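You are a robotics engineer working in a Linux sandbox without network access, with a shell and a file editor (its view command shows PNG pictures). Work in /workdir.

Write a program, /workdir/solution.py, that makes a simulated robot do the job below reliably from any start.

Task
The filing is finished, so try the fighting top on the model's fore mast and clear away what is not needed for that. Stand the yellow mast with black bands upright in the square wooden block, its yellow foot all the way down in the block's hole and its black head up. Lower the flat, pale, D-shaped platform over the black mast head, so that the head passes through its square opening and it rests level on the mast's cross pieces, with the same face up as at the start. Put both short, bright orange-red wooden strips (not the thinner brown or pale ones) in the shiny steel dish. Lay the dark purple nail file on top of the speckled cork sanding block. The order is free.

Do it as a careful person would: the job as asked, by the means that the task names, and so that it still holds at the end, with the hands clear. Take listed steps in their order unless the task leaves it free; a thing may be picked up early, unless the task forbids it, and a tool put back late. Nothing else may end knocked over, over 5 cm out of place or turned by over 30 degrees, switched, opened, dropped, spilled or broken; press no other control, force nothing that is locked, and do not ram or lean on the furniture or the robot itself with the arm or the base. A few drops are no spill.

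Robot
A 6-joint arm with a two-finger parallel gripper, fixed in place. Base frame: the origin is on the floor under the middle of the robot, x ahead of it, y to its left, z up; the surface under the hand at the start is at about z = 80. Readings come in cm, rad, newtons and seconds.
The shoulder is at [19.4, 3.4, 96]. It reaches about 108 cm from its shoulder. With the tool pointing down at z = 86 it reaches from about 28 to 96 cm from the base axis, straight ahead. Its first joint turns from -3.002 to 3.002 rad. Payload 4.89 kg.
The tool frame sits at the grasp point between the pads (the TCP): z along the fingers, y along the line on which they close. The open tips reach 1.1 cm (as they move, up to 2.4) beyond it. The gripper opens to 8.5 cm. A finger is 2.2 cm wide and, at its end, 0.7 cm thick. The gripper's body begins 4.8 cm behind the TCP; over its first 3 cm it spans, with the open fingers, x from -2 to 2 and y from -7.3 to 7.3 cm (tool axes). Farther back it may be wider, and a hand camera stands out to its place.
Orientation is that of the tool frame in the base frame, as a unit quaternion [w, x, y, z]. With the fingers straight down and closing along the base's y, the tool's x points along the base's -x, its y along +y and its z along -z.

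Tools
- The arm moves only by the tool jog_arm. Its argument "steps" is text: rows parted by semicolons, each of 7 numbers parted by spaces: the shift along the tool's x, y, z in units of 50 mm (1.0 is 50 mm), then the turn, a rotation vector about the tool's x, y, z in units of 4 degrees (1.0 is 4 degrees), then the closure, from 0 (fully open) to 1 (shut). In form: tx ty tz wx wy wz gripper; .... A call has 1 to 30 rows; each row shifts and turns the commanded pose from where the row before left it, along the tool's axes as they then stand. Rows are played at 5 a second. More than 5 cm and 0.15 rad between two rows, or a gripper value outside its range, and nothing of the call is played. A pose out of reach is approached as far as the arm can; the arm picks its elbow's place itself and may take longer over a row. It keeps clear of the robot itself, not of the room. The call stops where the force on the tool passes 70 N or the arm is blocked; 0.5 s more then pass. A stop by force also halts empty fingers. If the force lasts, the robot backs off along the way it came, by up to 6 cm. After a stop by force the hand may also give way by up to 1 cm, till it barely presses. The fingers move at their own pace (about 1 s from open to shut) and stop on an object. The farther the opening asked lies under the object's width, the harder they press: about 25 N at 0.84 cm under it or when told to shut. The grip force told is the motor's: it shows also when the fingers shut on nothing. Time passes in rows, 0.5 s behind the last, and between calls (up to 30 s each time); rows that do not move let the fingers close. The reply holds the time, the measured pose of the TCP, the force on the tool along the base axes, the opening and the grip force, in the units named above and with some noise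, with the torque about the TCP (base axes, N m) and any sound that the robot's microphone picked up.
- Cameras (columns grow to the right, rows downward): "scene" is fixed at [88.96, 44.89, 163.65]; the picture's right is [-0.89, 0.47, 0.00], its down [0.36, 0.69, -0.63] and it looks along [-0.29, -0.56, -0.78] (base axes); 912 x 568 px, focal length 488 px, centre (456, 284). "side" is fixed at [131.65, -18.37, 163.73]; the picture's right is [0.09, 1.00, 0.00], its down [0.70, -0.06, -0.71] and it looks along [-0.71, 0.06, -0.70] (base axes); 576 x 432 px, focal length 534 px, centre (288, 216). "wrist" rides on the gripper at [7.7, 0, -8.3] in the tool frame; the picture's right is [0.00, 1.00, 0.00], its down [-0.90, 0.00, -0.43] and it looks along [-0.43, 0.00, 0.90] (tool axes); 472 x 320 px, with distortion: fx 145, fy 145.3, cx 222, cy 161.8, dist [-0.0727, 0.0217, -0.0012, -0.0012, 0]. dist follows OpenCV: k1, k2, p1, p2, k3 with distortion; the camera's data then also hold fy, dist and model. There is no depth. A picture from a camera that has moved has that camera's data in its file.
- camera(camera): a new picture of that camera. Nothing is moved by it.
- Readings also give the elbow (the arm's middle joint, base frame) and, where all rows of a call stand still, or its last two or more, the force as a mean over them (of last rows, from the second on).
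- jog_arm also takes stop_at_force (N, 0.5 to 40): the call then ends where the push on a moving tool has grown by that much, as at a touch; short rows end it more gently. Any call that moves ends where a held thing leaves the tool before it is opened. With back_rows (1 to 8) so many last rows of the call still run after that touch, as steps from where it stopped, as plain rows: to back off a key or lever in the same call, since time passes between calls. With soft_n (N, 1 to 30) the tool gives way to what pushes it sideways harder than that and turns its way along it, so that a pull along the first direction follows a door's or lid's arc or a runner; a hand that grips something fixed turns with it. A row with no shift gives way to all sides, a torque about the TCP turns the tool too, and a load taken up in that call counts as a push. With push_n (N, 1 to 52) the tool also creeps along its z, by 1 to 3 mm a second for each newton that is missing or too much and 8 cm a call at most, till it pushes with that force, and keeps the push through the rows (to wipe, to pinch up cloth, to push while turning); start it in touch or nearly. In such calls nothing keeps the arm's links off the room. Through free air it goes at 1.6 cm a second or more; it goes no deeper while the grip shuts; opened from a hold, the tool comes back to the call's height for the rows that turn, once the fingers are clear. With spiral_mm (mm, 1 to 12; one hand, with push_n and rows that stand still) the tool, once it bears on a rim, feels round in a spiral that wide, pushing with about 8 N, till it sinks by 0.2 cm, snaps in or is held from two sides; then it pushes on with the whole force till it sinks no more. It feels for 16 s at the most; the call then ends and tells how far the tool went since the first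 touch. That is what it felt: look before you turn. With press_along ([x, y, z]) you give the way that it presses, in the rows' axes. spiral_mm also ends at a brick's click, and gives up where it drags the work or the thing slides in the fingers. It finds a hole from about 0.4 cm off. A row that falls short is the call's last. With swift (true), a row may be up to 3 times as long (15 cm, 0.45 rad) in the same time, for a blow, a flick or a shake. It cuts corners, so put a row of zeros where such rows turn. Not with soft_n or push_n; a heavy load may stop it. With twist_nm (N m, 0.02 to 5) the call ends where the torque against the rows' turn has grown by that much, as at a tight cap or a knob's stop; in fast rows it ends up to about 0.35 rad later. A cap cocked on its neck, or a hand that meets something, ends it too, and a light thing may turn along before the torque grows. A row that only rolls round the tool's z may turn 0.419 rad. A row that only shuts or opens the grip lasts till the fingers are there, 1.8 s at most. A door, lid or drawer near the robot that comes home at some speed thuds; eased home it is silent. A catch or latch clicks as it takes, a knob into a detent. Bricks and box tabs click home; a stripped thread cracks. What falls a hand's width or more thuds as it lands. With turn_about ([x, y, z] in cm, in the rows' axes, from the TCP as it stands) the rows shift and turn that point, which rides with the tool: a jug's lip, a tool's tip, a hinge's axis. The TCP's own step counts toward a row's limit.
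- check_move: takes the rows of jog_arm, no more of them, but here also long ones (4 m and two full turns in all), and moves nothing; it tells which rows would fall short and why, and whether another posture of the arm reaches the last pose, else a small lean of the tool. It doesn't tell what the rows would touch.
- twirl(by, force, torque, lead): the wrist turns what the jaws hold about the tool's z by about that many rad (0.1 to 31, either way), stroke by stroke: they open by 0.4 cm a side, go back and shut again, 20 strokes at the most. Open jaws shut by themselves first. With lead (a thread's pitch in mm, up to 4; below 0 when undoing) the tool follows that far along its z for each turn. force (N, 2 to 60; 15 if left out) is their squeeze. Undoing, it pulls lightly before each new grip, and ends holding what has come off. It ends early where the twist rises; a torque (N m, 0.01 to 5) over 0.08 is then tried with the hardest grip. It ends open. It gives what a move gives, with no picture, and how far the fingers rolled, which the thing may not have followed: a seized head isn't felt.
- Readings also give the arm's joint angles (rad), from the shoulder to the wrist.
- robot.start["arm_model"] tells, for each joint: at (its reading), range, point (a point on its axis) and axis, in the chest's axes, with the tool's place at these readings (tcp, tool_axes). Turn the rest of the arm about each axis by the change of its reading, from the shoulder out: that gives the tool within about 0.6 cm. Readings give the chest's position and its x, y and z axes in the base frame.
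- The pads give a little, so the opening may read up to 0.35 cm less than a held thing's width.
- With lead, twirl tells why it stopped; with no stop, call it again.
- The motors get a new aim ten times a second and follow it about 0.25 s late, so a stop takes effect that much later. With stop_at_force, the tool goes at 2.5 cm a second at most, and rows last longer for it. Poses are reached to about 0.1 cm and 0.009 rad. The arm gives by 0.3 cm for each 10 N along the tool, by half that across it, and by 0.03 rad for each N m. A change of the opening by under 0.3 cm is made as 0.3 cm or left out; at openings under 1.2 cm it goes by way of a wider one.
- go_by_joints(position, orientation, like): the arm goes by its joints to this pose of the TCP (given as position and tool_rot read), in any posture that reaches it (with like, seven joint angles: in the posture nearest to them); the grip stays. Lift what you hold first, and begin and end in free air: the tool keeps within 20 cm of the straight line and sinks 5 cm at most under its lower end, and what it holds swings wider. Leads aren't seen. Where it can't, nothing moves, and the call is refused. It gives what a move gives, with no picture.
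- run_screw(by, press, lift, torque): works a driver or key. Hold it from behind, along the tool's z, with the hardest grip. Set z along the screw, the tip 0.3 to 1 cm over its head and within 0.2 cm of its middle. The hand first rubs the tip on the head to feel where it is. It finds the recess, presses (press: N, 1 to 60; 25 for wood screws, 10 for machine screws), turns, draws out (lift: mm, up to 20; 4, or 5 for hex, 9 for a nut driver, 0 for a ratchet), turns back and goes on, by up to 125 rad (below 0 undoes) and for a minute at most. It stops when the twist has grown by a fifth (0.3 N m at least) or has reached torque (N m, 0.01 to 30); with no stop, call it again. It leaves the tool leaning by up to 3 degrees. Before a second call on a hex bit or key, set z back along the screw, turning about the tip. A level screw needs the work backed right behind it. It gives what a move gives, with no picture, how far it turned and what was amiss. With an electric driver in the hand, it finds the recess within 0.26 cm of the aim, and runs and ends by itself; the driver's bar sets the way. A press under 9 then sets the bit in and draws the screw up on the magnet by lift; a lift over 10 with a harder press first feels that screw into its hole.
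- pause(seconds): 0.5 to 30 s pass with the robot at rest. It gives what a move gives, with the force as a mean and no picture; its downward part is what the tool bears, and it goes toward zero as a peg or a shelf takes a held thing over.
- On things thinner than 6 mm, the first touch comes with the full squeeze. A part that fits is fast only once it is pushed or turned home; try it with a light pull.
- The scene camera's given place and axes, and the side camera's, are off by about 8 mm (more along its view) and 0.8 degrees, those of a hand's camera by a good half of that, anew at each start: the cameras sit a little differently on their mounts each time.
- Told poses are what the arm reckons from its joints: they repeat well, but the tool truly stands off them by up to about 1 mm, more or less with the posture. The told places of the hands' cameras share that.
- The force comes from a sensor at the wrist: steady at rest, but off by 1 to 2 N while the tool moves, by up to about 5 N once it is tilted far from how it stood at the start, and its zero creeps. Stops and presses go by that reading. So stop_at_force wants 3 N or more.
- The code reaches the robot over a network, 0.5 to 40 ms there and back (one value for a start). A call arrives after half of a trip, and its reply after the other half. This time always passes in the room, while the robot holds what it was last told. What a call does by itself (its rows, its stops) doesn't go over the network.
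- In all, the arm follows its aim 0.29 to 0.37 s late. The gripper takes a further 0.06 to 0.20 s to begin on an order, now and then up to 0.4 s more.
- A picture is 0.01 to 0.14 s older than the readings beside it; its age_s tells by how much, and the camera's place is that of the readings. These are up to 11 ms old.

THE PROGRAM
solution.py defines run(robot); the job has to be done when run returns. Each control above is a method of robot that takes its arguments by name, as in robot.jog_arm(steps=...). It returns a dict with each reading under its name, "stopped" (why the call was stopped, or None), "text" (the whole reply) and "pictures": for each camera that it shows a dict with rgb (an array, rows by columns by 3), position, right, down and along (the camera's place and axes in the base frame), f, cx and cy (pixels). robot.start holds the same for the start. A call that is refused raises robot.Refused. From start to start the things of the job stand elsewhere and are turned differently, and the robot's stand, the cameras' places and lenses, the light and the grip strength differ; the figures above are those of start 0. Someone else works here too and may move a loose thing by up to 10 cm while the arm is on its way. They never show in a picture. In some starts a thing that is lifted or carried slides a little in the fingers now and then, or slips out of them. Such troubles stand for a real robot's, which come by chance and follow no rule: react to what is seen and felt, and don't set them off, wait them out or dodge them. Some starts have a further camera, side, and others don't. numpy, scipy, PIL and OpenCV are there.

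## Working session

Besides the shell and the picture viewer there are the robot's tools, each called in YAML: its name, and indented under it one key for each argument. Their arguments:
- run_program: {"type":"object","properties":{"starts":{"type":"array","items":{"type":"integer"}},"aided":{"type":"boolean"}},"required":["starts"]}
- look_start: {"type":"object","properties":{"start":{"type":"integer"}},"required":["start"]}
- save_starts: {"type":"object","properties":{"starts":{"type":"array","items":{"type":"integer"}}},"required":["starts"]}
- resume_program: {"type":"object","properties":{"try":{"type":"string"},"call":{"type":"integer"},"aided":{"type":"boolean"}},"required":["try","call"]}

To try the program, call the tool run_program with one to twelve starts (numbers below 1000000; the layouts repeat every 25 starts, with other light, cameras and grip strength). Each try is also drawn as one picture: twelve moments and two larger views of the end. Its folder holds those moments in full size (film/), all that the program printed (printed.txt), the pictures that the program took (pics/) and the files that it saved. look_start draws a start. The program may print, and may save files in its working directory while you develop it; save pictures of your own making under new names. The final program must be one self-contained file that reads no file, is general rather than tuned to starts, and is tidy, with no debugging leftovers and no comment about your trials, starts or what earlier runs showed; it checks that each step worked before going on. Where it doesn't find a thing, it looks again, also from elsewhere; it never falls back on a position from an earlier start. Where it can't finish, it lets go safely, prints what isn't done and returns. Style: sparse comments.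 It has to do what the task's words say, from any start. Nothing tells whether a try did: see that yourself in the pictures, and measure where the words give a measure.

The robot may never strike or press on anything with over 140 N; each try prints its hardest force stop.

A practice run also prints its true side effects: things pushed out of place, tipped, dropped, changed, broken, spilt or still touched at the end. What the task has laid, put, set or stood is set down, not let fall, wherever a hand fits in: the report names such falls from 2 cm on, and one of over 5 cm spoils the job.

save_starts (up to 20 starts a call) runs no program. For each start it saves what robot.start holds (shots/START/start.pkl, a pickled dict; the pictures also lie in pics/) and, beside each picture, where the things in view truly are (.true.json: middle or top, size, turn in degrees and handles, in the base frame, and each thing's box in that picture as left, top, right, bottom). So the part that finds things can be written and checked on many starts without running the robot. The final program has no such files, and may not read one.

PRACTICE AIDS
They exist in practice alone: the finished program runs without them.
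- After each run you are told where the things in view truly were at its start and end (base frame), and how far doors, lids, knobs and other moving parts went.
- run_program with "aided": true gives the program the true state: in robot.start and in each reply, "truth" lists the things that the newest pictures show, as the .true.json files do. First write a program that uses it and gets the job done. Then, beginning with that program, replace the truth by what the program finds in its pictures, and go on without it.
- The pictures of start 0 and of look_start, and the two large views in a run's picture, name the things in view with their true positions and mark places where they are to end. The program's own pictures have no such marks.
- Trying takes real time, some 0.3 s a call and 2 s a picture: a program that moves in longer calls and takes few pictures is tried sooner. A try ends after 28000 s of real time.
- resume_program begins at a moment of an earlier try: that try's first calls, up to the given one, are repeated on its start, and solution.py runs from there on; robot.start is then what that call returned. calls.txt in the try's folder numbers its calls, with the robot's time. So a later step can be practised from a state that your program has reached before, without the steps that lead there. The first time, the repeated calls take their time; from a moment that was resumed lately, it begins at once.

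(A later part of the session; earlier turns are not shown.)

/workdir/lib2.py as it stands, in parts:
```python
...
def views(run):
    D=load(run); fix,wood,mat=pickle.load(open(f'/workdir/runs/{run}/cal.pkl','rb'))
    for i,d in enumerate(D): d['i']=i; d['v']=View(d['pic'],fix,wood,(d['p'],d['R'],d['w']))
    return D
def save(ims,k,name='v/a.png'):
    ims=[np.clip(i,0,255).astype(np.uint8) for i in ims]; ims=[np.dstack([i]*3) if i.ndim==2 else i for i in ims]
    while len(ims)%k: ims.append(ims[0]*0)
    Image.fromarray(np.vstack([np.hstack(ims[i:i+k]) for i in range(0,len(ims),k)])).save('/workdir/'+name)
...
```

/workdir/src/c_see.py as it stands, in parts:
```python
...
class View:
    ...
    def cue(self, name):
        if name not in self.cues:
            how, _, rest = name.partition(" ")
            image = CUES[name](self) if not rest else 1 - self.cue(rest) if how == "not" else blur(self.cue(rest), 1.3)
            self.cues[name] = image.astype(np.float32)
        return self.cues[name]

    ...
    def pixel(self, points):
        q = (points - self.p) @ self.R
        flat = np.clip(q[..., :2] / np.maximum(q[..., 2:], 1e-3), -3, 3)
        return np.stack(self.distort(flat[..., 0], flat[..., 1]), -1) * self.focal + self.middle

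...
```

```bash
cd /workdir && cat src/e_job.py
```

```text
Grasp = namedtuple("Grasp", "along turn pitch width opening cost")


def grasps(*kinds):
    """Grasps across a lying thing, from either side and at several pitches, for kinds (along, turn, width, opening, cost)."""
    return [Grasp(along, turn + flip, pitch, width, opening, cost + 2 * abs(pitch))
            for along, turn, width, opening, cost in kinds for flip in (0, np.pi) for pitch in (0, -0.3, 0.35, 0.7)]


GRASPS = {
    "strip": grasps(*[(x, 0, STRIP[1], 1.7, 0.15 * abs(x)) for x in (0, 0.8, -0.8, 1.6, -1.6)]),
    "file": grasps(*[(x, 0, FILE[1], 2.9, 0.06 * abs(x)) for x in np.arange(-6, 6.5, 1)]),
    "top": grasps((0, np.pi / 2, TOP[0], 6.8, 0), (1.0, 0, TOP[1], 8.15, 1.5)),
    "mast": grasps(*[(x, 0, 2 * MAST_RADIUS, 3.0, 0.06 * abs(x + 8)) for x in (-10, -8, -6, -4)]),
}
STANDING_GRASP = Grasp(0, 0, MAST_ANGLE - MAST_TILT, 2 * MAST_RADIUS, 3.4, 0)


def grasp_pose(name, thing, grasp):
    """The pose at which the open finger tips touch what the thing lies on."""
    R = facing(thing.yaw + grasp.turn, grasp.pitch)
    spot = thing.p + grasp.along * heading(thing.yaw) - SHAPES[name].rise * UP
    return spot - R @ (-PAD_HALF * np.sign(grasp.pitch), 0, tip_reach(grasp.opening)), R


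def footprint(grasp):
    """Where the fingers come down and close, with a margin, in the thing's frame."""
    inner, outer = grasp.width / 2 + 0.4, grasp.opening / 2 + FINGER + 0.25
    pads = np.concatenate([patch(-PAD_HALF - 0.3, PAD_HALF + 0.3, s * inner, s * outer, 15, 7) for s in (1, -1)])
    return (pads + (PAD_HALF * np.sign(grasp.pitch), 0, 0)) @ rot(grasp.turn * UP).T + (grasp.along, 0, 0)


def mast_in(block):
    """Points on the mast as it will stand in the block."""
    foot = block.p - HOLE[1] * UP
    return foot + np.concatenate([OUTLINES["upright"][1:], arc(3.8, 8) + MAST_TREES * UP])


class Job:
    def __init__(self, robot):
        self.arm = Arm(robot)
        self.scout = Scout(self.arm)
        self.failed = []
        self.source = None
        self.dish_view = None
        self.strips_laid, self.strip_fell = 0, False
        self.laid = self.standing = self.seat = None
        self.seated = False

    def choose_grasp(self, name, thing, view, options):
        """The grasp whose fingers come down most freely, and for which the arm has room."""
        costs = []
        for grasp in options:
            p, R = grasp_pose(name, thing, grasp)
            pads = thing.p - SHAPES[name].rise * UP + footprint(grasp) @ rot(thing.yaw * UP).T
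            clutter = 1 - chart([view] + self.scout.views, "bare", pads, 0.9).mean()
            failures = sum(used == grasp and apart(spot, thing.p) < 3 for used, spot in self.failed)
            awkward = abs(wrap(thing.yaw + grasp.turn - bearing(self.arm.model.base - p)))
            costs.append(grasp.cost + 10 * clutter + failures + 0.05 * awkward)
        for k in np.argsort(costs):
            p, R = grasp_pose(name, thing, options[k])
            if min(self.arm.room(p, R), self.arm.room(p + 6 * UP, R)) >= ROOM:
                return options[k]
        raise Blocked(f"the {NAMES[kind(name)]} is out of reach")

    def pick(self, name, thing, view, options=None):
        grasp = self.choose_grasp(name, thing, view, options or GRASPS[kind(name)])
        p, R = grasp_pose(name, thing, grasp)
        self.arm.open_to(grasp.opening)
        self.arm.travel(p + HOVER * UP, R)
        self.grip(name, thing, grasp)

    def grip(self, name, thing, grasp, lift=3.0, depth=1.0):
        """From just above a thing: feel as far as depth for what it lies on, close on it and lift it."""
        arm = self.arm
        thing = self.scout.confirm(name, thing)
        self.failed.append((grasp, thing.p))
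        p, R = grasp_pose(name, thing, grasp)
        name = kind(name)
        arm.move(p + 1.5 * UP, R)
        touched = arm.lower(p[2] - depth, slow=depth + 0.6)
        if depth and not touched:
            raise Trouble(f"the {NAMES[name]} lies lower than it seemed")
        middle = thing.p + (arm.true_p[2] - p[2]) * UP
        if touched:
            arm.move(arm.p + (tip_reach(grasp.width) - tip_reach(arm.width) - PRELOAD) * UP)
        arm.shut()
        if not -0.35 < arm.width - grasp.width < 0.25:
            arm.open_to(grasp.opening)
            self.scout.known.pop(name, None)
            raise Trouble(f"the fingers missed the {NAMES[name]}")
        self.failed.pop()
        self.source = (name, arm.p, arm.R)
        arm.load = Load(name, R.T @ (middle - arm.true_p) * (1, 0, 1), R.T @ rot(thing.yaw * UP))
        arm.gripped = arm.width
        arm.move(arm.p + lift * UP)

    def hover(self, places, height=HOVER):
        """Carry the load over the first of the places (p, yaw) that the arm can serve, and return that."""
        load = self.arm.load
        places = [place for place in places if self.arm.posture(*load.pose(*place)) is not None]
        return places[self.arm.reach(load.pose(p + height * UP, yaw) for p, yaw in places)]

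    def set_down(self, p, yaw, slack=1.2):
        """Lower the load until it rests at p, and let go."""
        arm = self.arm
        goal, R = arm.load.pose(p, yaw)
        arm.move(at_height(goal, arm.p[2]), R)
        start = arm.p
        if not arm.lower(goal[2] - slack, slow=slack + 0.6) or arm.true_p[2] > goal[2] + slack:
            arm.move(start)
            raise Trouble(f"the {NAMES[arm.load.name]} did not come to rest where it should")
        arm.open_to(arm.width + 0.9)
        arm.move(at_height(arm.p, max(start[2], arm.p[2] + 3)))

    def park(self, size, yaws, handy):
        """Lay the load on a free spot where handy(thing) holds."""
        name = self.arm.load.name
        for yaw in yaws:
            for spot in self.scout.free_spots(size, yaw):
                middle = OUTLINES[name].mean(0) * (1, 1, 0)
                thing = self.scout.rest(name, Thing(spot - rot(yaw * UP) @ middle, yaw, 1))
                if handy(thing) and self.arm.room(*self.arm.load.pose(thing.p, yaw)) >= ROOM:
                    self.set_down(*self.hover([(thing.p, yaw)]))
                    self.scout.known[name] = thing
                    return
        self.put_back()
        raise Blocked(f"no free place for the {NAMES[name]}")

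    def put_back(self):
        """Lay the load down where it came from."""
        if self.arm.load:
            _, p, R = self.source
            self.arm.travel(p + 4 * UP, R)
            self.arm.lower(p[2] - 1.0, slow=1.6)
            self.arm.open_to(self.arm.width + 0.9)
            self.arm.move(self.arm.p + 4 * UP)

    def inward(self, p, yaws):
        """The load's yaws, those first that turn the camera toward the robot."""
        toward = bearing(self.arm.model.base - p)
        return sorted(yaws, key=lambda yaw: abs(wrap(bearing(self.arm.load.pose(p, yaw)[1][:, 0]) - toward)))

    def strips_cleared(self):
        dish, self.dish_view = self.scout.locate("dish")
        floor = at_height(dish.p, BENCH + DISH_FLOOR + 0.3)
        points = grid(floor, DISH[0], 0.1)
        red = chart([self.dish_view], "red", points)[np.linalg.norm(points - floor, axis=-1) < DISH[0] - 0.7]
        return red.sum() * 0.1 ** 2 > 1.28 * STRIP[0] * STRIP[1] or (self.strip_fell and self.strips_laid >= 2)

    def take_strip(self, dish):
        """A strip that fell may show a pale side; it is then known by lying where nothing lay before."""
        scout = self.scout

        def outside(strip):
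            return apart(strip.p, dish.p) > DISH[0] - 0.7

        def new(strip):
            before = chart(scout.first_views, "streak", grid(strip.p, (2.2, 0.4), 0.2, strip.yaw))
            return outside(strip) and before.mean(1).max() < 0.3

        if "fallen strip" in scout.known:
            lead = scout.known.pop("fallen strip")
            if found := scout.inspect("fallen strip", lead, new):
                return self.pick("fallen strip", *found)
        try:
            found = "strip", *scout.locate("strip", outside)
        except Missing:
            if not self.strip_fell:
                raise
            found = "fallen strip", *scout.locate("fallen strip", new)
        self.pick(*found)

    def clear_strip(self):
        scout = self.scout
        if self.arm.load:
            dish, view = scout.locate("dish")
        else:
            dish, view = scout.known["dish"], self.dish_view
            self.take_strip(dish)
        floor = at_height(dish.p, BENCH + DISH_FLOOR + SHAPES["strip"].rise)
        places = [(floor + side * heading(yaw + np.pi / 2), yaw)
                  for yaw in self.inward(floor, np.radians(np.arange(0, 360, 10))) for side in (1.2, -1.2)]
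        needed = patch(-STRIP[0] / 2, STRIP[0] / 2, -1.6, 1.6, 20, 17)
        places.sort(key=lambda place: int(chart([view], "red", place[0] + needed @ rot(place[1] * UP).T).sum() / 4))
        p, yaw = self.hover(places, DISH[1] - DISH_FLOOR + HOVER)
        self.set_down(p + scout.confirm("dish", dish).p - dish.p, yaw)
        self.strips_laid += 1
        for name in ("strip", "fallen strip"):
            scout.known.pop(name, None)

    def file_laid(self):
        if not self.laid:
            return False
        found = SHAPES["laid file"].find(self.scout.look_at("laid file", self.laid), self.laid.p, 12, self.laid.p[2])
        self.laid = found[0] if found else None
        return bool(found)

    def lay_file(self):
        scout = self.scout
        if self.arm.load or "cork" not in scout.known:
            scout.locate("cork")
        if not self.arm.load:
            self.pick("file", *scout.locate("file"))
        cork, rise = scout.known["cork"], SHAPES["file"].rise * UP
        _, yaw = self.hover([(cork.p + rise, yaw) for yaw in self.inward(cork.p, (cork.yaw, cork.yaw + np.pi))])
        middle = (cork.p + scout.confirm("cork", cork).p) / 2 + rise
        self.set_down(middle, yaw)
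        self.laid = scout.known["file"] = Thing(middle, yaw, 1)

    def clear_way_for_top(self, block):
        """Move the platform first if the standing mast would bar the arm from it."""
        def handy(top, room=2 * ROOM):
            poses = [grasp_pose("top", top, grasp) for grasp in GRASPS["top"] if grasp.cost == 0]
            return any(self.arm.room(*pose, obstacle=mast_in(block)) > room for pose in poses)

        with suppress(Missing, Blocked):
            top, view = self.scout.locate("top")
            if not handy(top, ROOM):
                self.pick("top", top, view)
                self.park((10.5, 10.5), self.inward(top.p, self.scout.mat.yaw + np.pi / 2 * np.arange(4)), handy)

    def take_mast(self):
        """Grip the mast near its foot, slantwise, so that a turn of the hand stands it up."""
        arm, scout = self.arm, self.scout

        def handy(mast):
            p, R = grasp_pose("mast", mast, STANDING_GRASP)
            return min(arm.room(p, R), arm.room(p + 6 * UP, R)) >= ROOM

        mast, view = scout.locate("mast")
        if not handy(mast):
            scout.views = scout.sweep(BENCH_LOOKS) or scout.views
            self.pick("mast", mast, view)
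            self.park((MAST_LENGTH + 3, 9), scout.mat.yaw + np.pi / 2 * np.array([0, 2, 1, 3]), handy)
            mast, view = scout.locate("mast")
        self.pick("mast", mast, view, [STANDING_GRASP])
        arm.load = Load("upright", arm.load.points[0], facing(0, -MAST_ANGLE).T)

    def come_to_block(self):
        """Hold the mast upright over the block. Returns the block, turned to the side that the camera is on."""
        arm, scout = self.arm, self.scout
        block = scout.known["block"]

        def merit(yaw):
            room = min(arm.room(*arm.load.pose(block.p + shift, yaw)) for shift in (4 * UP, -HOLE[1] * UP, 7 * heading(yaw)))
            return min(room, 2 * ROOM) - abs(np.cos(yaw - bearing(arm.model.base - block.p)))

        for _ in range(4):
            yaws = sorted(block.yaw + np.pi / 2 * np.arange(4), key=merit, reverse=True)
            _, yaw = self.hover([(block.p - 2.2 * heading(yaw), yaw) for yaw in yaws], 4)
            view = scout.shoot()
            found = SHAPES["block"].find(view, block.p, 12, block.p[2])
            seen = square_block(view, found[0]) if found else square_block(*scout.locate("block")[::-1])
            block, last = seen._replace(yaw=yaw + wrap(seen.yaw - yaw, np.pi / 2)), block
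            scout.known["block"] = block
            if found and apart(block.p, last.p) < 1.0 and abs(block.yaw - yaw) < 0.1:
                return block
        raise Trouble("the wooden block can't be made out")

    def sight_foot(self, block):
        """Touch the mast down beside and behind the hole, to set it straight and see where its foot is. Returns the block."""
        arm = self.arm
        for side, limit in ((np.pi / 2, 2.6), (np.pi, 0.6), (np.pi, 0.6), (np.pi, 0.6)):
            p, R = arm.load.pose(block.p + 2.2 * heading(block.yaw + side), block.yaw)
            arm.move(p + 1.5 * UP, R)
            if not arm.lower(p[2] - 1.5, slow=3.0):
                raise Trouble("the mast's foot did not meet the block")
            view = self.scout.shoot()
            fit = SHAPES["block"].refine(view, block)
            if fit.score < 0.5 or apart(fit.p, block.p) > 0.8:
                raise Trouble("the wooden block is not where it was")
            block = block._replace(p=square_block(view, fit).p)
            foot = foot_on_block(view, at_height(arm.true_p + arm.true_R @ arm.load.origin, block.p[2]), block.yaw, limit)
            origin = arm.true_R.T @ (foot - arm.true_p)
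            lean = (origin - arm.load.origin) @ arm.load.axes[:, 0] / MAST_GRIP
            leans = abs(lean) > 0.025
            arm.load = Load("upright", origin, arm.load.axes @ rot([0, -lean * leans, 0]))
            if side == np.pi and not leans:
                return block
            arm.move(arm.p + 1.5 * UP)
        raise Trouble("the mast does not stay straight in the fingers")

    def feel_for_hole(self, block, probes=9):
        """Dab the foot where the hole most likely is, learning from each miss. True once it goes in."""
        arm = self.arm
        axes = rot(block.yaw * UP)
        offsets = grid(np.zeros(3), 0.4, 0.01)
        belief = np.exp(-0.5 * ((offsets / (0.08, 0.06, 1)) ** 2).sum(-1))
        slack = HOLE[0] / 2 - MAST_RADIUS
        lag = at_height(arm.p + arm.R @ arm.load.origin - arm.true_p - arm.true_R @ arm.load.origin, 0)
        for _ in range(probes):
            arm.move(arm.p + 0.3 * UP)
            aim = offsets.reshape(-1, 3)[gaussian_filter(belief, 3.5).argmax()]
            p, R = arm.load.pose(block.p + axes @ aim + lag, block.yaw)
            arm.move(at_height(p, arm.p[2]), R)
            if not arm.lower(p[2] - 0.45):
                return True
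            foot = arm.true_p + arm.true_R @ arm.load.origin
            lag = (lag + at_height(arm.p + arm.R @ arm.load.origin - foot, 0)) / 2
            tried = np.all(np.abs(offsets - (foot - block.p) @ axes)[..., :2] < 0.9 * slack, -1)
            belief *= 1 - 0.92 * gaussian_filter(tried.astype(float), 1)
        arm.move(arm.p + 1.5 * UP)
        return False

    def seat_mast(self, block):
        """Push the mast down, let go and see by its bands that it is home."""
        arm = self.arm
        bottom = block.p - HOLE[1] * UP
        goal = arm.load.pose(bottom, block.yaw)[0]
        arm.lower(goal[2] - 0.4, guard=6)
        if arm.true_p[2] > goal[2] + HOLE[1] - 1.0:
            raise Trouble("the mast sticks in the mouth of the hole")
        for _ in range(3):
            gripping = arm.p
            arm.open_to(STANDING_GRASP.opening)
            arm.obstacle = mast_in(block)
            arm.move(gripping + 7 * heading(block.yaw) + 2 * UP)
            view = self.scout.shoot()
            shift, _ = band_shift(view, bottom, UP, MAST_BANDS[:4])
            if abs(shift) < 0.35 and band_shift(view, bottom, UP, MAST_BANDS[:1])[1] > 0.1:
                self.standing = block
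                return
            arm.move(gripping)
            arm.shut()
            arm.lower(arm.p[2] - 2.0, guard=12)
        arm.open_to(STANDING_GRASP.opening)
        arm.move(arm.p + 7 * heading(block.yaw) + 2 * UP)
        raise Trouble("the mast is not all the way down")

    def stand_mast(self):
        arm, scout = self.arm, self.scout
        if not arm.load:
            if arm.obstacle is not None:
                scout.locate("mast")
                arm.obstacle = self.standing = self.seat = None
            block = scout.known["block"] = square_block(*scout.locate("block")[::-1])
            self.clear_way_for_top(block)
            self.take_mast()
        # The round shaft may have rolled in the fingers, and the square foot with it.
        for roll in (0, 0.08, -0.08):
            block = self.sight_foot(self.come_to_block())
            if self.feel_for_hole(block._replace(yaw=block.yaw + roll)):
                return self.seat_mast(block)
        self.put_back()
        raise Trouble("the mast's foot did not find the hole")

    def find_head(self, poses):
        """The standing mast's head, from the first of the poses that shows it."""
        above = at_height(self.standing.p, BENCH + SHAPES["head"].rise)
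        for pose in poses:
            with suppress(Blocked):
                self.arm.travel(*pose)
                if found := SHAPES["head"].find(self.scout.shoot(), above, 3, above[2]):
                    return found[0]
        return None

    def over_mast(self, height, back):
        inward = bearing(self.arm.model.base - self.standing.p)
        return at_height(self.standing.p - back * heading(inward), BENCH + SHAPES["head"].rise + height), facing(inward)

    def mast_stands(self):
        if not self.standing:
            return False
        return bool(self.top_on_mast() or self.find_head(self.over_mast(7, back) for back in (6.5, 8.0, 5.0)))

    def top_on_mast(self):
        """The platform, if it is seen to lie round the mast's head."""
        if not self.seat:
            return None
        shape = SHAPES["top"]
        self.arm.open_to(JAW)
        for back in (4, 0):
            self.arm.travel(*self.over_mast(7, back))
            view = self.scout.shoot()
            fits = [shape.refine(view, self.seat)] + shape.find(view, self.seat.p, 2, self.seat.p[2], 1)
            fit = max(fits, key=lambda fit: fit.score)
            if fit.score > 0.5 and apart(fit.p, self.seat.p) < 1.6:
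                return fit
        return None

    def top_fitted(self):
        return self.seated and bool(self.top_on_mast())

    def fit_top(self):
        arm = self.arm
        if not self.standing:
            raise Missing("the mast does not stand")
        if not arm.load:
            if top := self.top_on_mast():
                return self.reseat_top(top)
            self.pick("top", *self.scout.locate("top"))
        trees = self.standing.p + (MAST_TREES - HOLE[1] + SHAPES["top"].rise) * UP
        over = trees + (MAST_LENGTH - MAST_TREES + 4) * UP
        square = self.inward(trees, self.standing.yaw + np.pi * np.arange(2))
        yaw = next(yaw for yaw in square + [yaw + np.pi / 2 for yaw in square]
                   if all(arm.posture(*arm.load.pose(p, yaw)) is not None for p in (trees, over)))
        ahead = unit(at_height(arm.load.pose(over, yaw)[1][:, 0], 0))
        head = self.find_head(arm.load.pose(over - back * ahead, yaw) for back in (6.0, 8.0, 4.5))
        if not head:
            raise Trouble("the mast's head can't be made out")
        self.seat, self.seated = Thing(at_height(head.p, trees[2]), yaw, 1), False
        arm.move(*arm.load.pose(at_height(head.p, over[2] - 2), yaw))
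        self.set_down(self.seat.p, yaw, 0.8)
        self.seated = True
        arm.move(arm.p + 3 * UP)

    def reseat_top(self, top):
        """Take the platform where it slipped onto the cross pieces, and set it down squarely."""
        arm = self.arm
        self.seated = True
        grasps = [grasp for grasp in GRASPS["top"] if grasp.cost == 0 and arm.posture(*grasp_pose("top", top, grasp)) is not None]
        if grasps:
            p, R = grasp_pose("top", top, grasps[0])
            arm.open_to(grasps[0].opening)
            arm.travel(p + 10 * UP, R)
            try:
                arm.move(p + HOVER * UP)
                self.grip("top", top, grasps[0], lift=1.2, depth=0.0)
                self.set_down(self.seat.p, top.yaw - wrap(top.yaw - self.seat.yaw, np.pi / 2), 0.8)
            finally:
                if not arm.load:
                    arm.move(at_height(arm.p, p[2] + 10))

    def recover(self, trouble):
        """Rise clear; after a slip, note where to look first."""
        arm = self.arm
        if isinstance(trouble, Dropped):
            name = self.source[0]
            self.strip_fell |= name == "strip"
            self.scout.known["fallen strip" if name == "strip" else name] = Thing(trouble.place, 0.0, 0)
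        if not isinstance(trouble, (Blocked, Missing)):
            with suppress(Trouble):
                arm.move(arm.within_reach(arm.p + 4 * UP, arm.R))

    def attempt(self, done, act):
        """Work at a step until it is seen to be done. Returns whether work was needed, and the trouble if it failed."""
        patience, worked, last, stuck = 12, False, None, 0
        while patience > 0:
            try:
                if stuck >= 3:
                    self.put_back()
                if not self.arm.load:
                    stuck = 0
                    self.arm.open_to(JAW)
                    if done():
                        return worked, None
                worked, patience = True, patience - 1
                act()
            except Trouble as trouble:
                patience -= 5 if isinstance(trouble, Missing) else 0.5
                last, stuck = trouble, stuck + 1
                self.recover(trouble)
        with suppress(Trouble):
            self.put_back()
        return worked, last or Trouble("it did not stay so")

    def run(self):
        """Do the steps, then go over them again until none needs work. Returns what is left undone."""
        steps = {"put both strips in the dish": (self.strips_cleared, self.clear_strip),
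                 "lay the nail file on the sanding block": (self.file_laid, self.lay_file),
                 "stand the mast in its block": (self.mast_stands, self.stand_mast),
                 "fit the platform on the mast": (self.top_fitted, self.fit_top)}
        self.scout.get_bearings()
        for _ in range(3):
            results = {name: self.attempt(*step) for name, step in steps.items()}
            if not any(worked for worked, _ in results.values()):
                break
        return [f"{name} ({trouble})" for name, (_, trouble) in results.items() if trouble]


def run(robot):
    job = Job(robot)
    try:
        undone = job.run()
    except (Trouble, robot.Refused) as trouble:
        undone = [f"the rest of the job ({trouble})"]
        with suppress(Trouble, robot.Refused):
            job.put_back()
    for step in undone:
        print("Not done:", step)
    if not undone:
        print("Done.")
```

```bash
cd /workdir && cat dev.py build.sh lib2.py seg.py notable.py ed.py && ls runs | tail -30
```

```text
import pickle, time, functools, traceback
_LOG=open('dbg.txt','w'); _depth=[0]
def _say(*a): print(' '*_depth[0]+' '.join(str(x) for x in a),file=_LOG,flush=True)
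np.set_printoptions(precision=2,suppress=True,linewidth=200)
_TN={'fore mast':'mast','mast block socket':'block','fighting top':'top','notched trestletree':'strip','nail file':'file','sanding block':'cork','parts dish':'dish','mast crosstrees':'head'}
class Rec:
    def __init__(s,robot):
        s.r=robot; s.start=robot.start; s.log=[]; s.last=robot.start; s.stack=[]; s.Refused=robot.Refused; s.T={}; s.n=0; s.job=None; s.note(robot.start.get('truth',[]))
    def note(s,tr):
        new={}
        for t in tr:
            if t['name'] in _TN: new.setdefault(_TN[t['name']],[]).append((np.array(t.get('centre',t.get('top')),float),t['yaw'],t.get('tilt')))
        for n,ts in new.items():
            for t in ts:
                if n!='head' and n in s.T and min(np.linalg.norm(t[0]-o[0]) for o in s.T[n])>0.35:
                    a=s.job.arm; held=a.load and a.load.name.replace('upright','mast')==n and np.linalg.norm(t[0]-a.true_p)<14
                    if held:
                        c=a.load.points.mean(0); _say('~held',n,'err',a.true_R.T@(t[0]-a.true_p)-c,'tilt',t[2],'yaw',t[1])
                    else: _say('~MOVED',n,t[0],t[1],t[2])
            if len(ts)>=len(s.T.get(n,[])): s.T[n]=ts
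            else: k=np.argmin([np.linalg.norm(ts[0][0]-q[0]) for q in s.T[n]]); s.T[n][k]=ts[0]
    def jog_arm(s,**k):
        o=s.r.jog_arm(**k); s.last=o; s.n+=1
        _say('.jog',s.n,k['steps'].count(';')+1,k.get('stop_at_force',''),'t',o['time_s'],o['position'],'F',o['contact_force'],'w',o['grip_width'],(o['stopped'] or '')[:70])
        snd=[l for l in o['text'].split('\n') if 'sound' in l or 'thud' in l or 'hear' in l]
        if snd: _say('~SOUND',snd)
        return o
    def camera(s,**k):
        o=s.r.camera(**k); s.n+=1; s.log.append(('/'.join(s.stack),k['camera'],o,{a:b for a,b in s.last.items() if a not in('pictures','truth')})); _say('.pic',len(s.log)-1); s.note(o.get('truth',[])); return o
def _show(r,name,rec):
    name=name.split()[-1] if name else name
    if isinstance(r,Thing):
        s=f'{r.p} {np.degrees(r.yaw):.1f} s{r.score:.2f}'
        if name in rec.T:
            t=min(rec.T[name],key=lambda t:apart(t[0],r.p)); p=t[0]+(heading(np.radians(t[1]))*7.32 if name=='mast' else 0)
            s+=f' ERR {((r.p-p)@rot(r.yaw*UP))[:2]} {np.degrees(wrap(r.yaw-np.radians(t[1]),np.pi/2)):.1f}'
        return s
    if isinstance(r,Grasp): return 'Grasp'+str(np.array(r))
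    if isinstance(r,list) and r and isinstance(r[0],Thing): return ' | '.join(f'{t.p[:2].round(0)} {t.score:.2f}' for t in r[:5])
    if isinstance(r,(tuple,list)): return '('+', '.join(_show(x,name,rec) for x in r[:4])+')'
    if isinstance(r,View): return ''
    if isinstance(r,(float,np.floating)): return f'{r:.3f}'
    return str(r)
def _wrap(owner,fn,rec,kind=None,quiet=False):
    f=owner[fn] if isinstance(owner,dict) else getattr(owner,fn)
    @functools.wraps(f)
    def g(*a,**k):
        name=kind or next((x for x in a if isinstance(x,str)),'')
        if not quiet: _say('>',fn,name if not kind else '',f'#{rec.n} t{rec.last["time_s"]:.0f}')
        rec.stack.append(fn+(' '+name if name and not kind else '')); _depth[0]+=1
        try: r=f(*a,**k)
        except Exception as e:
            _depth[0]-=1; rec.stack.pop()
            if not getattr(e,'told',0): e.told=1; _say('!!',fn,type(e).__name__,e)
            raise
        _depth[0]-=1; rec.stack.pop()
        if r is not None or quiet: _say('=',fn,name if not kind else '',_show(r,name,rec))
        return r
    if isinstance(owner,dict): owner[fn]=g
    else: setattr(owner,fn,g)
_run=run
def run(robot):
    rec=Rec(robot); G=globals()
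    for fn in 'pick grip reseat_top set_down park put_back clear_strip lay_file stand_mast fit_top take_mast seat_mast feel_for_hole'.split(): _wrap(Job,fn,rec)
    for fn in 'strips_cleared file_laid mast_stands top_fitted top_on_mast choose_grasp'.split(): _wrap(Job,fn,rec,quiet=True)
    for fn,k in (('come_to_block','block'),('sight_foot','block'),('find_head','head')): _wrap(Job,fn,rec,k,True)
    for fn in 'leads inspect confirm'.split(): _wrap(Scout,fn,rec,quiet=True)
    for fn in 'sweep'.split(): _wrap(Scout,fn,rec)
    for fn in 'calibrate find_mat foot_on_block band_shift'.split(): _wrap(G,fn,rec,quiet=True)
    init=Job.__init__
    def init2(s,r): init(s,r); rec.job=s
    Job.__init__=init2
    try: _run(rec)
    except Exception: _say(traceback.format_exc()); raise
    finally:
        _say('END t',rec.last['time_s'],'calls',rec.n,'cpu',round(time.process_time()))
        pickle.dump(rec.log,open('log.pkl','wb')); pickle.dump((rec.job.scout.fix,rec.job.scout.wood,tuple(rec.job.scout.mat)),open('cal.pkl','wb'))
#!/bin/sh
cd /workdir
if [ "$1" = final ]; then cat src/[a-z]_*.py > solution.py; else cat src/[a-z]_*.py dev.py > solution.py; fi
python3 -m py_compile solution.py && wc -l solution.py
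import pickle,glob,time,sys
exec(''.join(open(f).read() for f in sorted(glob.glob('/workdir/src/[a-z]_*.py'))))
from data import load
from PIL import Image
np.set_printoptions(precision=2,suppress=True,linewidth=200)
def views(run):
    D=load(run); fix,wood,mat=pickle.load(open(f'/workdir/runs/{run}/cal.pkl','rb'))
    for i,d in enumerate(D): d['i']=i; d['v']=View(d['pic'],fix,wood,(d['p'],d['R'],d['w']))
    return D
def save(ims,k,name='v/a.png'):
    ims=[np.clip(i,0,255).astype(np.uint8) for i in ims]; ims=[np.dstack([i]*3) if i.ndim==2 else i for i in ims]
    while len(ims)%k: ims.append(ims[0]*0)
    Image.fromarray(np.vstack([np.hstack(ims[i:i+k]) for i in range(0,len(ims),k)])).save('/workdir/'+name)
def true(d,name):
    p,a,_=d['T'][name][0]
    if name=='mast': p=p+heading(a)*7.32
    return Thing(at_height(p,(80.3 if name in('strip','file','top') else 80)+SHAPES[name].rise),a,1)
def marks(name,v,t): return SHAPES[name].rate(v,np.array([[*t.p[:2],t.yaw]]),t.p[2]).ravel()
import sys,re
run,a,b=sys.argv[1],int(sys.argv[2]),int(sys.argv[3]); n=0
for l in open(f'/workdir/runs/{run}/dbg.txt'):
    l=l.strip()
    if l.startswith('.jog'): n=int(l.split()[1])
    if a<=n<=b: print(l[:170].replace('stopped as was asked','ASK'))
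import sys,glob,re
import numpy as np
for pat in sys.argv[1:]:
  for f in sorted(glob.glob(f'/workdir/runs/{pat}*/dbg.txt'),key=lambda f:int(re.search(r'start(\d+)',f).group(1))):
    L=[l.strip() for l in open(f)]; out=[]; n=0; low={}; fmax=0; probes=0; inp=False; park=0; step=''
    for l in L:
        if l.startswith('.jog'):
            n=l.split()[1]; m=re.search(r'F \[(.*?)\]',l); F=np.linalg.norm(eval('['+m.group(1)+']')); fmax=max(fmax,F)
            if inp and ' 3.0 t' in l: probes+=1
            if F>9: out.append(f'#{n} F{F:.0f} {step}')
        if l.startswith('> '): step=' '.join(l.split()[1:3])
        if l.startswith('> feel'): inp=True
        if l.startswith('= feel'): inp=False
        if l.startswith('> park'): park+=1
        if l.startswith('!!') or l.startswith('~SOUND') or l.startswith('Traceback') or (l.startswith('= inspect') and 'None' in l): out.append(f'#{n} [{step}] '+l[:110])
        m=re.match(r'~held (\w+) err \[(.*?)\] tilt (\d+)',l)
        if m:
            e=np.array(m.group(2).split(),float)
            if np.linalg.norm(e)>(0.7 if m.group(1)=='mast' else 0.45) or 2<int(m.group(3))<83: out.append(f'#{n} '+l)
        m=re.match(r'= (inspect|confirm|come_to_block|sight_foot|find_head) (\w*).* s(\d\.\d\d)',l)
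        if m: k=m.group(1)[:4]+m.group(2); low[k]=min(low.get(k,1),float(m.group(3)))
        if l.startswith('= calibrate'): cal=l.split()[-1]
    print(f.split('/')[-2],L[-1],'cal',cal[:-1],'probes',probes,'park',park,'Fmax %.0f'%fmax,'low',{k:v for k,v in low.items() if v<0.75})
    for o in out[:14]: print('    ',o)
def sub(f,*pairs):
    p=f'/workdir/src/{f}.py'; s=open(p).read()
    for a,b in zip(pairs[::2],pairs[1::2]):
        assert s.count(a)==1,(f,s.count(a),a)
        s=s.replace(a,b)
    open(p,'w').write(s)
def func(f,name,new,indent='    '):
    import re
    p=f'/workdir/src/{f}.py'; s=open(p).read()
    m=re.search(r'^'+indent+r'def '+name+r'\(.*?(?=^\n'+(indent+r'def |^\n\n\S' if indent else r'\n\S')+r'|\Z)',s,re.S|re.M); assert m,name
    s=s[:m.start()]+new+(s[m.end():] if new else s[m.end()+(1 if indent else 2):]); open(p,'w').write(s)
011_start4
011_start5
011_start6
011_start7
011_start8
011_start9
012_start4
012_start5
012_start6
013_start4
013_start7
013_start9
014_start10
014_start2
014_start3
014_start4
014_start5
014_start6
014_start8
014_start9
015_start0
015_start1
015_start11
015_start12
015_start13
015_start14
015_start27
015_start33
015_start34
015_start7
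```

```bash
cd /workdir && cat t29.py t32.py t31.py; ls runs/015_start13 runs/015_start13/pics | head -40
```

```text
from lib2 import *
ims=[]
def show(run,name,tag,k,size=70,z=None,skip=0):
    D=views(run); n=0
    for d in D:
        if tag not in d['tag'] or 'inspect' not in d['tag']: continue
        t=true(d,name)
        if z: t=t._replace(p=at_height(t.p,z))
        v=d['v']; dist=np.linalg.norm(v.p-t.p)
        if dist>34 or not (0<v.pixel(t.p)[0]<472 and 0<v.pixel(t.p)[1]<320): continue
        if skip: skip-=1; continue
        f=SHAPES[name].settle(v,t)
        print(run,d['i'],d['tag'][-25:],'%.0f'%dist,d['T'][name][0],'%.2f'%f.score,marks(name,v,f))
        x,y=v.pixel(t.p).astype(int); im=np.pad(v.rgb,((size,size),(size,size),(0,0)))[y:y+2*size,x:x+2*size]
        cu=np.pad(v.cue(SHAPES[name].parts[0][0]),size)[y:y+2*size,x:x+2*size]
        if n<k: ims.append(cv2.resize(np.vstack([im,np.dstack([cu*255]*3)]),(300,600),interpolation=cv2.INTER_CUBIC))
        n+=1
show('014_start5','top','fit_top',2,50,80.2)
show('014_start9','mast','take_mast',3,150,skip=1)
show('014_start10','mast','take_mast',1,150)
save(ims,6)
from lib2 import *
ims=[]
for run,i,name,size in(('014_start10',25,'cork',60),('014_start4',18,'cork',60),('014_start10',17,'strip',30),('014_start2',13,'strip',30),('011_start6',43,'file',80),('014_start5',41,'top',50)):
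    d=views(run)[i]; v=d['v']; c=d['p']+11*d['R'][:,2]
    d['T'][name].sort(key=lambda t:apart(t[0],c)); t=true(d,name); f=SHAPES[name].settle(v,t); print(run,i,d['T'][name][0],marks(name,v,f))
    x,y=v.pixel(t.p).astype(int); im=np.pad(v.rgb,((size,size),(size,size),(0,0)))[y:y+2*size,x:x+2*size]
    cu=np.pad(v.cue(SHAPES[name].parts[0][0]),size)[y:y+2*size,x:x+2*size]
    ims.append(cv2.resize(np.vstack([im,np.dstack([cu*255]*3)]),(300,600),interpolation=cv2.INTER_CUBIC))
save(ims,6)
from lib2 import *
import os, multiprocessing as mp
names=sys.argv[1].split(',')
def job(run):
    cv2.setNumThreads(1)
    D=views(run); out=[]; seen=[]
    for d in D:
        if 'inspect' not in d['tag']: continue
        key=np.r_[d['p'],d['R'][:,0]*10]
        if any(np.linalg.norm(key-k)<2 for k in seen) and not d['seen'].keys()&{'zz'}: 
            if not any(n in d['tag'].split()[-1] for n in names): continue
        seen.append(key)
        v=d['v']; c=d['p']+11*d['R'][:,2]
        for name in names:
            sh=SHAPES[name]; z=(80.3 if name in('strip','file','top') else 80)+sh.rise
            if name not in d['T']: continue
            Ts=[p+(heading(a)*7.32 if name=='mast' else 0) for p,a,_ in d['T'][name]]
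            for r in sh.search([v],c,14,z,3):
                f=sh.settle(v,r); dist=min(apart(f.p,p) for p in Ts)
                out.append((name,run,d['i'],f.score,dist,f.p,apart(f.p,c),d['tag'].split()[-1]==name))
    return out
runs=[r for r in sorted(os.listdir('runs')) if any(r.startswith(p) for p in sys.argv[2:]) and os.path.exists(f'runs/{r}/cal.pkl')]
with mp.Pool(2) as P: R=sum(P.map(job,runs,1),[])
for name in names:
    J=sorted([r for r in R if r[0]==name and r[4]>(5 if name in('top','strip','cork','dish') else 12)],key=lambda r:-r[3])
    best={}
    for r in R:
        if r[0]==name and r[4]<1 and r[6]<5 and r[7]: best[r[1],r[2]]=max(best.get((r[1],r[2]),0),r[3])
    print(name,'n',len(best),'true low:',[(k[0][:3]+k[0][9:],k[1],round(float(s),2)) for k,s in sorted(best.items(),key=lambda x:x[1])[:8]])
    print('   junk:',[(r[1][:3]+r[1][9:],r[2],round(float(r[3]),2),r[5][:2].round().tolist()) for r in J[:7]])
runs/015_start13:
cal.pkl
calls.txt
dbg.txt
film
film.png
log.pkl
pics
printed.txt
solution.py

runs/015_start13/pics:
000_scene.json
000_scene.png
000_side.json
000_side.png
000_wrist.json
000_wrist.png
002_wrist.json
002_wrist.png
005_wrist.json
005_wrist.png
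007_wrist.json
007_wrist.png
010_wrist.json
010_wrist.png
012_wrist.json
012_wrist.png
015_wrist.json
015_wrist.png
018_wrist.json
018_wrist.png
020_wrist.json
020_wrist.png
024_wrist.json
024_wrist.png
027_wrist.json
027_wrist.png
031_wrist.json
031_wrist.png
```

```bash
cd /workdir && cat data.py; python3 seg.py 015_start13 55 130 | grep -v '^.pic' | cut -c1-150 | head -110
```

```text
import pickle,numpy as np,glob,os
from scipy.spatial.transform import Rotation
NAMES={'fore mast':'mast','mast block socket':'block','fighting top':'top','notched trestletree':'strip','nail file':'file','sanding block':'cork','parts dish':'dish','mast crosstrees':'cross'}
def load(run):
    L=pickle.load(open(f'runs/{run}/log.pkl','rb')); out=[]; T={}
    for tag,cam,o,last in L:
        new={}
        for t in o.get('truth',[]):
            if t['name'] in NAMES: new.setdefault(NAMES[t['name']],[]).append((np.array(t.get('centre',t.get('top')),float),np.radians(t['yaw']),t.get('tilt')))
        for n,ts in new.items():
            if len(ts)>=len(T.get(n,[])): T[n]=ts
            else:
                k=np.argmin([np.linalg.norm(ts[0][0]-q[0]) for q in T[n]]); T[n]=list(T[n]); T[n][k]=ts[0]
        out.append(dict(tag=tag,cam=cam,pic=o['pictures'][cam],T=dict(T),seen=new,truth=o.get('truth'),last=last,p=np.array(last['position']),R=Rotation.from_quat(np.roll(last['tool_rot'],-1)).as_matrix(),w=last['grip_width']))
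    for k in range(len(out)-2,-1,-1):
        for n,ts in out[k+1]['T'].items():
            if len(ts)>len(out[k]['T'].get(n,[])): out[k]['T'][n]=ts
    return out
RUNS=['006_start1','006_start7']+[f'008_start{s}' for s in range(2,7)]
.jog 55 2  t 102.0 [50.62, -54.45, 82.65] F [0.6, -0.1, 3.1] w 1.71
.jog 56 2  t 103.5 [50.59, -54.44, 82.64] F [-0.9, 0.5, 3.3] w 0.49
.jog 57 2  t 104.7 [50.65, -54.45, 85.56] F [0.0, -0.1, -0.6] w 0.0 stopped in row 2: the held thing left the tool; the commanded pose is
!! grip Dropped it slipped out of the fingers
.jog 58 5  t 106.4 [50.67, -54.47, 89.61] F [0.4, 0.1, -0.5] w 0.0
.jog 59 1  t 108.5 [50.67, -54.47, 89.61] F [0.1, -0.2, -0.8] w 8.53
.jog 60 12  t 111.6 [23.16, -45.57, 93.93] F [0.2, 0.0, 0.1] w 8.53
= inspect dish ([ 23.13 -45.53  82.9 ] 0.0 s0.85 ERR [ 0.03 -0.03] -12.0, )
= strips_cleared  False
> clear_strip  #61 t112
.jog 62 11  t 114.7 [50.78, -54.42, 91.62] F [-0.3, 0.1, -0.6] w 8.53
.jog 64 7  t 116.9 [63.12, -55.07, 91.6] F [-0.5, -0.3, 0.1] w 8.53
= inspect fallen strip None
.jog 66 7  t 119.2 [50.71, -54.49, 91.55] F [0.4, -0.4, 0.1] w 8.53
= inspect strip ([ 50.73 -54.54  80.5 ] 68.7 s0.85 ERR [-0.12 -0.08] -0.3, )
> pick strip #67 t119
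= choose_grasp strip Grasp[0.  0.  0.  0.5 1.7 0. ]
.jog 68 1  t 121.3 [50.71, -54.5, 91.54] F [0.1, -0.3, 0.2] w 1.68
.jog 69 14  t 124.8 [50.7, -54.5, 85.2] F [0.0, -0.1, 0.2] w 1.68
> grip strip #69 t125
= confirm strip [ 50.73 -54.42  80.5 ] 69.2 s0.78 ERR [-0.01 -0.03] 0.2
.jog 71 2  t 125.9 [50.72, -54.39, 84.21] F [0.1, -0.1, 0.3] w 1.68
.jog 72 4 4.0 t 127.4 [50.73, -54.4, 83.32] F [0.3, 0.1, 0.8] w 1.68
.jog 73 17 3.0 t 129.9 [50.72, -54.41, 82.66] F [0.0, -0.2, 1.0] w 1.68 stopped in row 10: the force on the tool changed by as much as was ask
.jog 74 2  t 131.0 [50.72, -54.41, 82.66] F [0.4, -0.2, 2.7] w 1.68
.jog 75 2  t 132.5 [50.69, -54.39, 82.66] F [-1.2, 0.7, 3.0] w 0.49
.jog 76 2  t 133.6 [50.7, -54.35, 85.56] F [0.1, -0.1, -0.5] w 0.49
.jog 77 14  t 136.5 [23.06, -46.22, 89.89] F [0.2, -0.2, -0.1] w 0.0 stopped in row 12: the held thing left the tool; the commanded pose is
!! clear_strip Dropped it slipped out of the fingers
.jog 78 5  t 138.2 [23.04, -46.22, 93.93] F [-0.1, -0.1, -0.1] w 0.0
.jog 79 1  t 140.3 [23.04, -46.22, 93.93] F [0.1, -0.1, -0.4] w 8.53
.jog 80 2  t 141.4 [23.17, -45.52, 93.91] F [-0.1, -0.6, -0.3] w 8.53
~MOVED strip [ 27.1 -49.   80.2] 87.0 0
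= inspect dish ([ 23.1  -45.56  82.9 ] 0.0 s0.82 ERR [-0.   -0.06] -12.0, )
= strips_cleared  False
> clear_strip  #81 t141
.jog 82 5  t 143.3 [29.3, -48.05, 91.25] F [0.0, 0.0, 0.2] w 8.53
.jog 84 6  t 145.3 [24.95, -41.12, 91.27] F [0.2, -0.6, 0.2] w 8.53
= inspect fallen strip None
.jog 86 11  t 148.3 [50.72, -54.57, 91.48] F [-0.6, 0.0, 0.0] w 8.53
.jog 88 11  t 151.4 [48.94, -66.4, 91.15] F [-0.2, 0.2, 0.3] w 8.53
.jog 90 6  t 153.5 [56.85, -72.74, 90.69] F [0.6, -0.1, 0.2] w 8.53
= inspect strip None
> sweep  #91 t154
= sweep  ()
= leads strip [ 67. -46.] 0.95 | [ 51. -55.] 0.82 | [98. -5.] 0.49 | [103.   1.] 0.39 | [108.  15.] 0.30
.jog 92 13  t 158.5 [66.65, -46.36, 91.48] F [0.3, -0.6, -0.1] w 8.53
.jog 94 6  t 160.6 [67.45, -58.03, 91.49] F [0.0, 0.4, -0.2] w 8.53
.jog 96 6  t 162.7 [65.11, -67.39, 91.04] F [0.7, 0.5, 0.7] w 8.53
= inspect strip None
.jog 98 8  t 165.2 [50.72, -54.59, 91.47] F [0.4, -0.6, 0.1] w 8.53
.jog 100 11  t 168.2 [48.89, -66.36, 91.13] F [0.1, 0.5, 0.5] w 8.53
.jog 102 6  t 170.4 [56.73, -72.74, 90.63] F [0.5, -0.5, 0.3] w 8.53
= inspect strip None
> sweep  #103 t170
.jog 104 24  t 176.0 [80.69, 6.67, 102.3] F [-0.6, -1.3, -0.2] w 8.53
.jog 106 13  t 179.4 [55.27, -18.87, 102.31] F [-0.1, 0.2, 0.1] w 8.53
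.jog 108 12  t 182.5 [28.47, -42.97, 102.31] F [-0.1, 0.3, 0.2] w 8.53
.jog 110 11  t 185.4 [57.92, -48.7, 98.27] F [-1.1, 0.1, 0.2] w 8.53
.jog 112 10  t 188.2 [79.87, -34.32, 98.27] F [-0.2, -0.1, 0.1] w 8.53
= sweep  (, , , )
= leads strip [ 24. -45.] 0.78 | [98. -5.] 0.47 | [103.   1.] 0.41 | [ 80. -52.] 0.30 | [108.  14.] 0.30
.jog 114 12  t 192.8 [94.84, -4.49, 90.73] F [0.0, 0.3, 0.0] w 8.53
= inspect strip None
.jog 116 23  t 198.3 [100.82, 3.32, 90.75] F [0.3, 0.3, 0.6] w 8.53
!! inspect Blocked no room for the arm
.jog 118 30  t 205.4 [77.29, -50.21, 91.11] F [0.6, 0.8, 0.7] w 8.53
.jog 119 1  t 206.3 [77.29, -50.21, 91.1] F [0.6, 0.4, 0.9] w 8.53
.jog 121 7  t 208.8 [79.56, -63.98, 90.74] F [0.5, 0.5, 0.1] w 8.53
= inspect strip None
> sweep  #122 t209
.jog 123 23  t 214.2 [86.8, 14.87, 95.38] F [-0.4, -0.4, -0.2] w 8.53
.jog 125 9  t 216.8 [69.63, -0.56, 95.38] F [0.3, 0.6, -0.5] w 8.53
.jog 127 9  t 219.3 [52.58, -15.92, 95.34] F [0.2, 0.4, -0.2] w 8.53
.jog 129 9  t 221.8 [35.51, -31.31, 95.33] F [0.4, 0.5, 0.1] w 8.53
```

View /workdir/runs/015_start13/film.png

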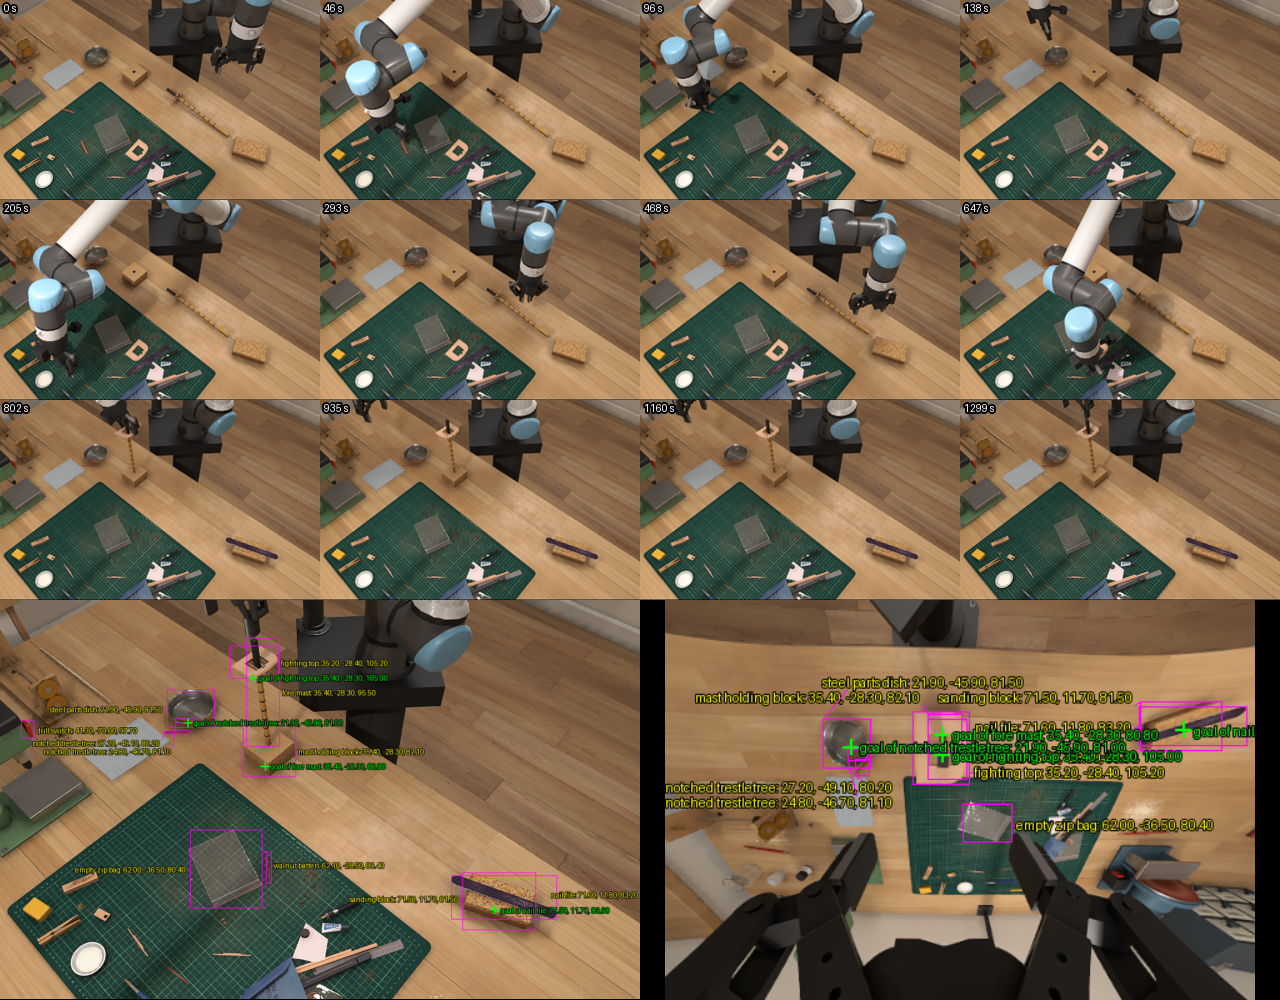

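```bash
cd /workdir && cat > t34.py <<'E'
from lib2 import *
ims=[]
def show(run,idx,c,size=60):
    D=views(run)
    for i in idx:
        d=D[i]; v=d['v']
        x,y=v.pixel(np.array(c,float)).astype(int)
        print(run,i,d['tag'],d['p'],[t[0] for t in d['T']['strip']],[round(np.degrees(t[1])) for t in d['T']['strip']],[t[2] for t in d['T']['strip']],x,y)
        im=np.pad(v.rgb,((size,size),(size,size),(0,0)))[y:y+2*size,x:x+2*size]
        cu=np.pad(np.dstack([v.cue('red'),v.cue('streak'),v.cue('steel')*0.4]),((size,size),(size,size),(0,0)))[y:y+2*size,x:x+2*size]
        ims.append(cv2.resize(np.vstack([im,cu*255]),(360,720),interpolation=cv2.INTER_CUBIC))
for run in('015_start13','015_start12'):
    D=views(run)
    print([(d['i'],d['tag'][-22:]) for d in D if 'dish' in d['tag'] or 'fallen' in d['tag']][:14])
D=views('015_start13'); k=[d['i'] for d in D if 'fallen' in d['tag']]
show('015_start13',[k[2]-1,k[2],k[3]],(24.5,-47,81))
D=views('015_start12'); k=[d['i'] for d in D if 'fallen' in d['tag']]
show('015_start12',[k[0]-1,k[0]],(22.8,-51.5,81))
save(ims,5)
E
python3 -W ignore t34.py
```

```text
[(8, 's_cleared/inspect dish'), (11, 'ear_strip/confirm dish'), (12, 's_cleared/inspect dish'), (18, 's_cleared/inspect dish'), (19, 'p/inspect fallen strip'), (20, 'p/inspect fallen strip'), (23, 's_cleared/inspect dish'), (24, 'p/inspect fallen strip'), (25, 'p/inspect fallen strip'), (70, 'p/inspect fallen strip'), (71, 'p/confirm fallen strip'), (72, 's_cleared/inspect dish'), (73, 'p/inspect fallen strip'), (106, 'p/inspect fallen strip')]
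[(8, 's_cleared/inspect dish'), (12, 's_cleared/inspect dish'), (13, 'p/inspect fallen strip'), (17, 's_cleared/inspect dish'), (18, 's_cleared/inspect dish'), (19, 'p/inspect fallen strip'), (48, 'p/inspect fallen strip'), (65, 'p/inspect fallen strip'), (66, 's_cleared/inspect dish'), (126, 's_cleared/inspect dish'), (165, 'p/inspect fallen strip'), (166, 's_cleared/inspect dish'), (167, 's_cleared/inspect dish'), (194, 'p/inspect fallen strip')]
015_start13 23 strips_cleared/inspect dish [ 23.17 -45.52  93.91] [array([ 27.1, -49. ,  80.2]), array([ 24.1, -45. ,  81.1])] [87, -70] [0, 0] 227 155
015_start13 24 clear_strip/inspect fallen strip [ 29.3  -48.05  91.25] [array([ 27.1, -49. ,  80.2]), array([ 24.1, -45. ,  81.1])] [87, -70] [0, 0] 191 128
015_start13 25 clear_strip/inspect fallen strip [ 24.95 -41.12  91.27] [array([ 27.1, -49. ,  80.2]), array([ 24.1, -45. ,  81.1])] [87, -70] [0, 0] 202 182
015_start12 12 strips_cleared/inspect dish [ 21.01 -50.98  93.86] [array([ 22.8, -51.5,  81.2]), array([ 74.4, -45.7,  80.5])] [113, 178] [90, 0] 229 151
015_start12 13 clear_strip/inspect fallen strip [ 21.22 -51.23  92.26] [array([ 22.8, -51.5,  81.2]), array([ 74.4, -45.7,  80.5])] [113, 178] [90, 0] 229 154
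```

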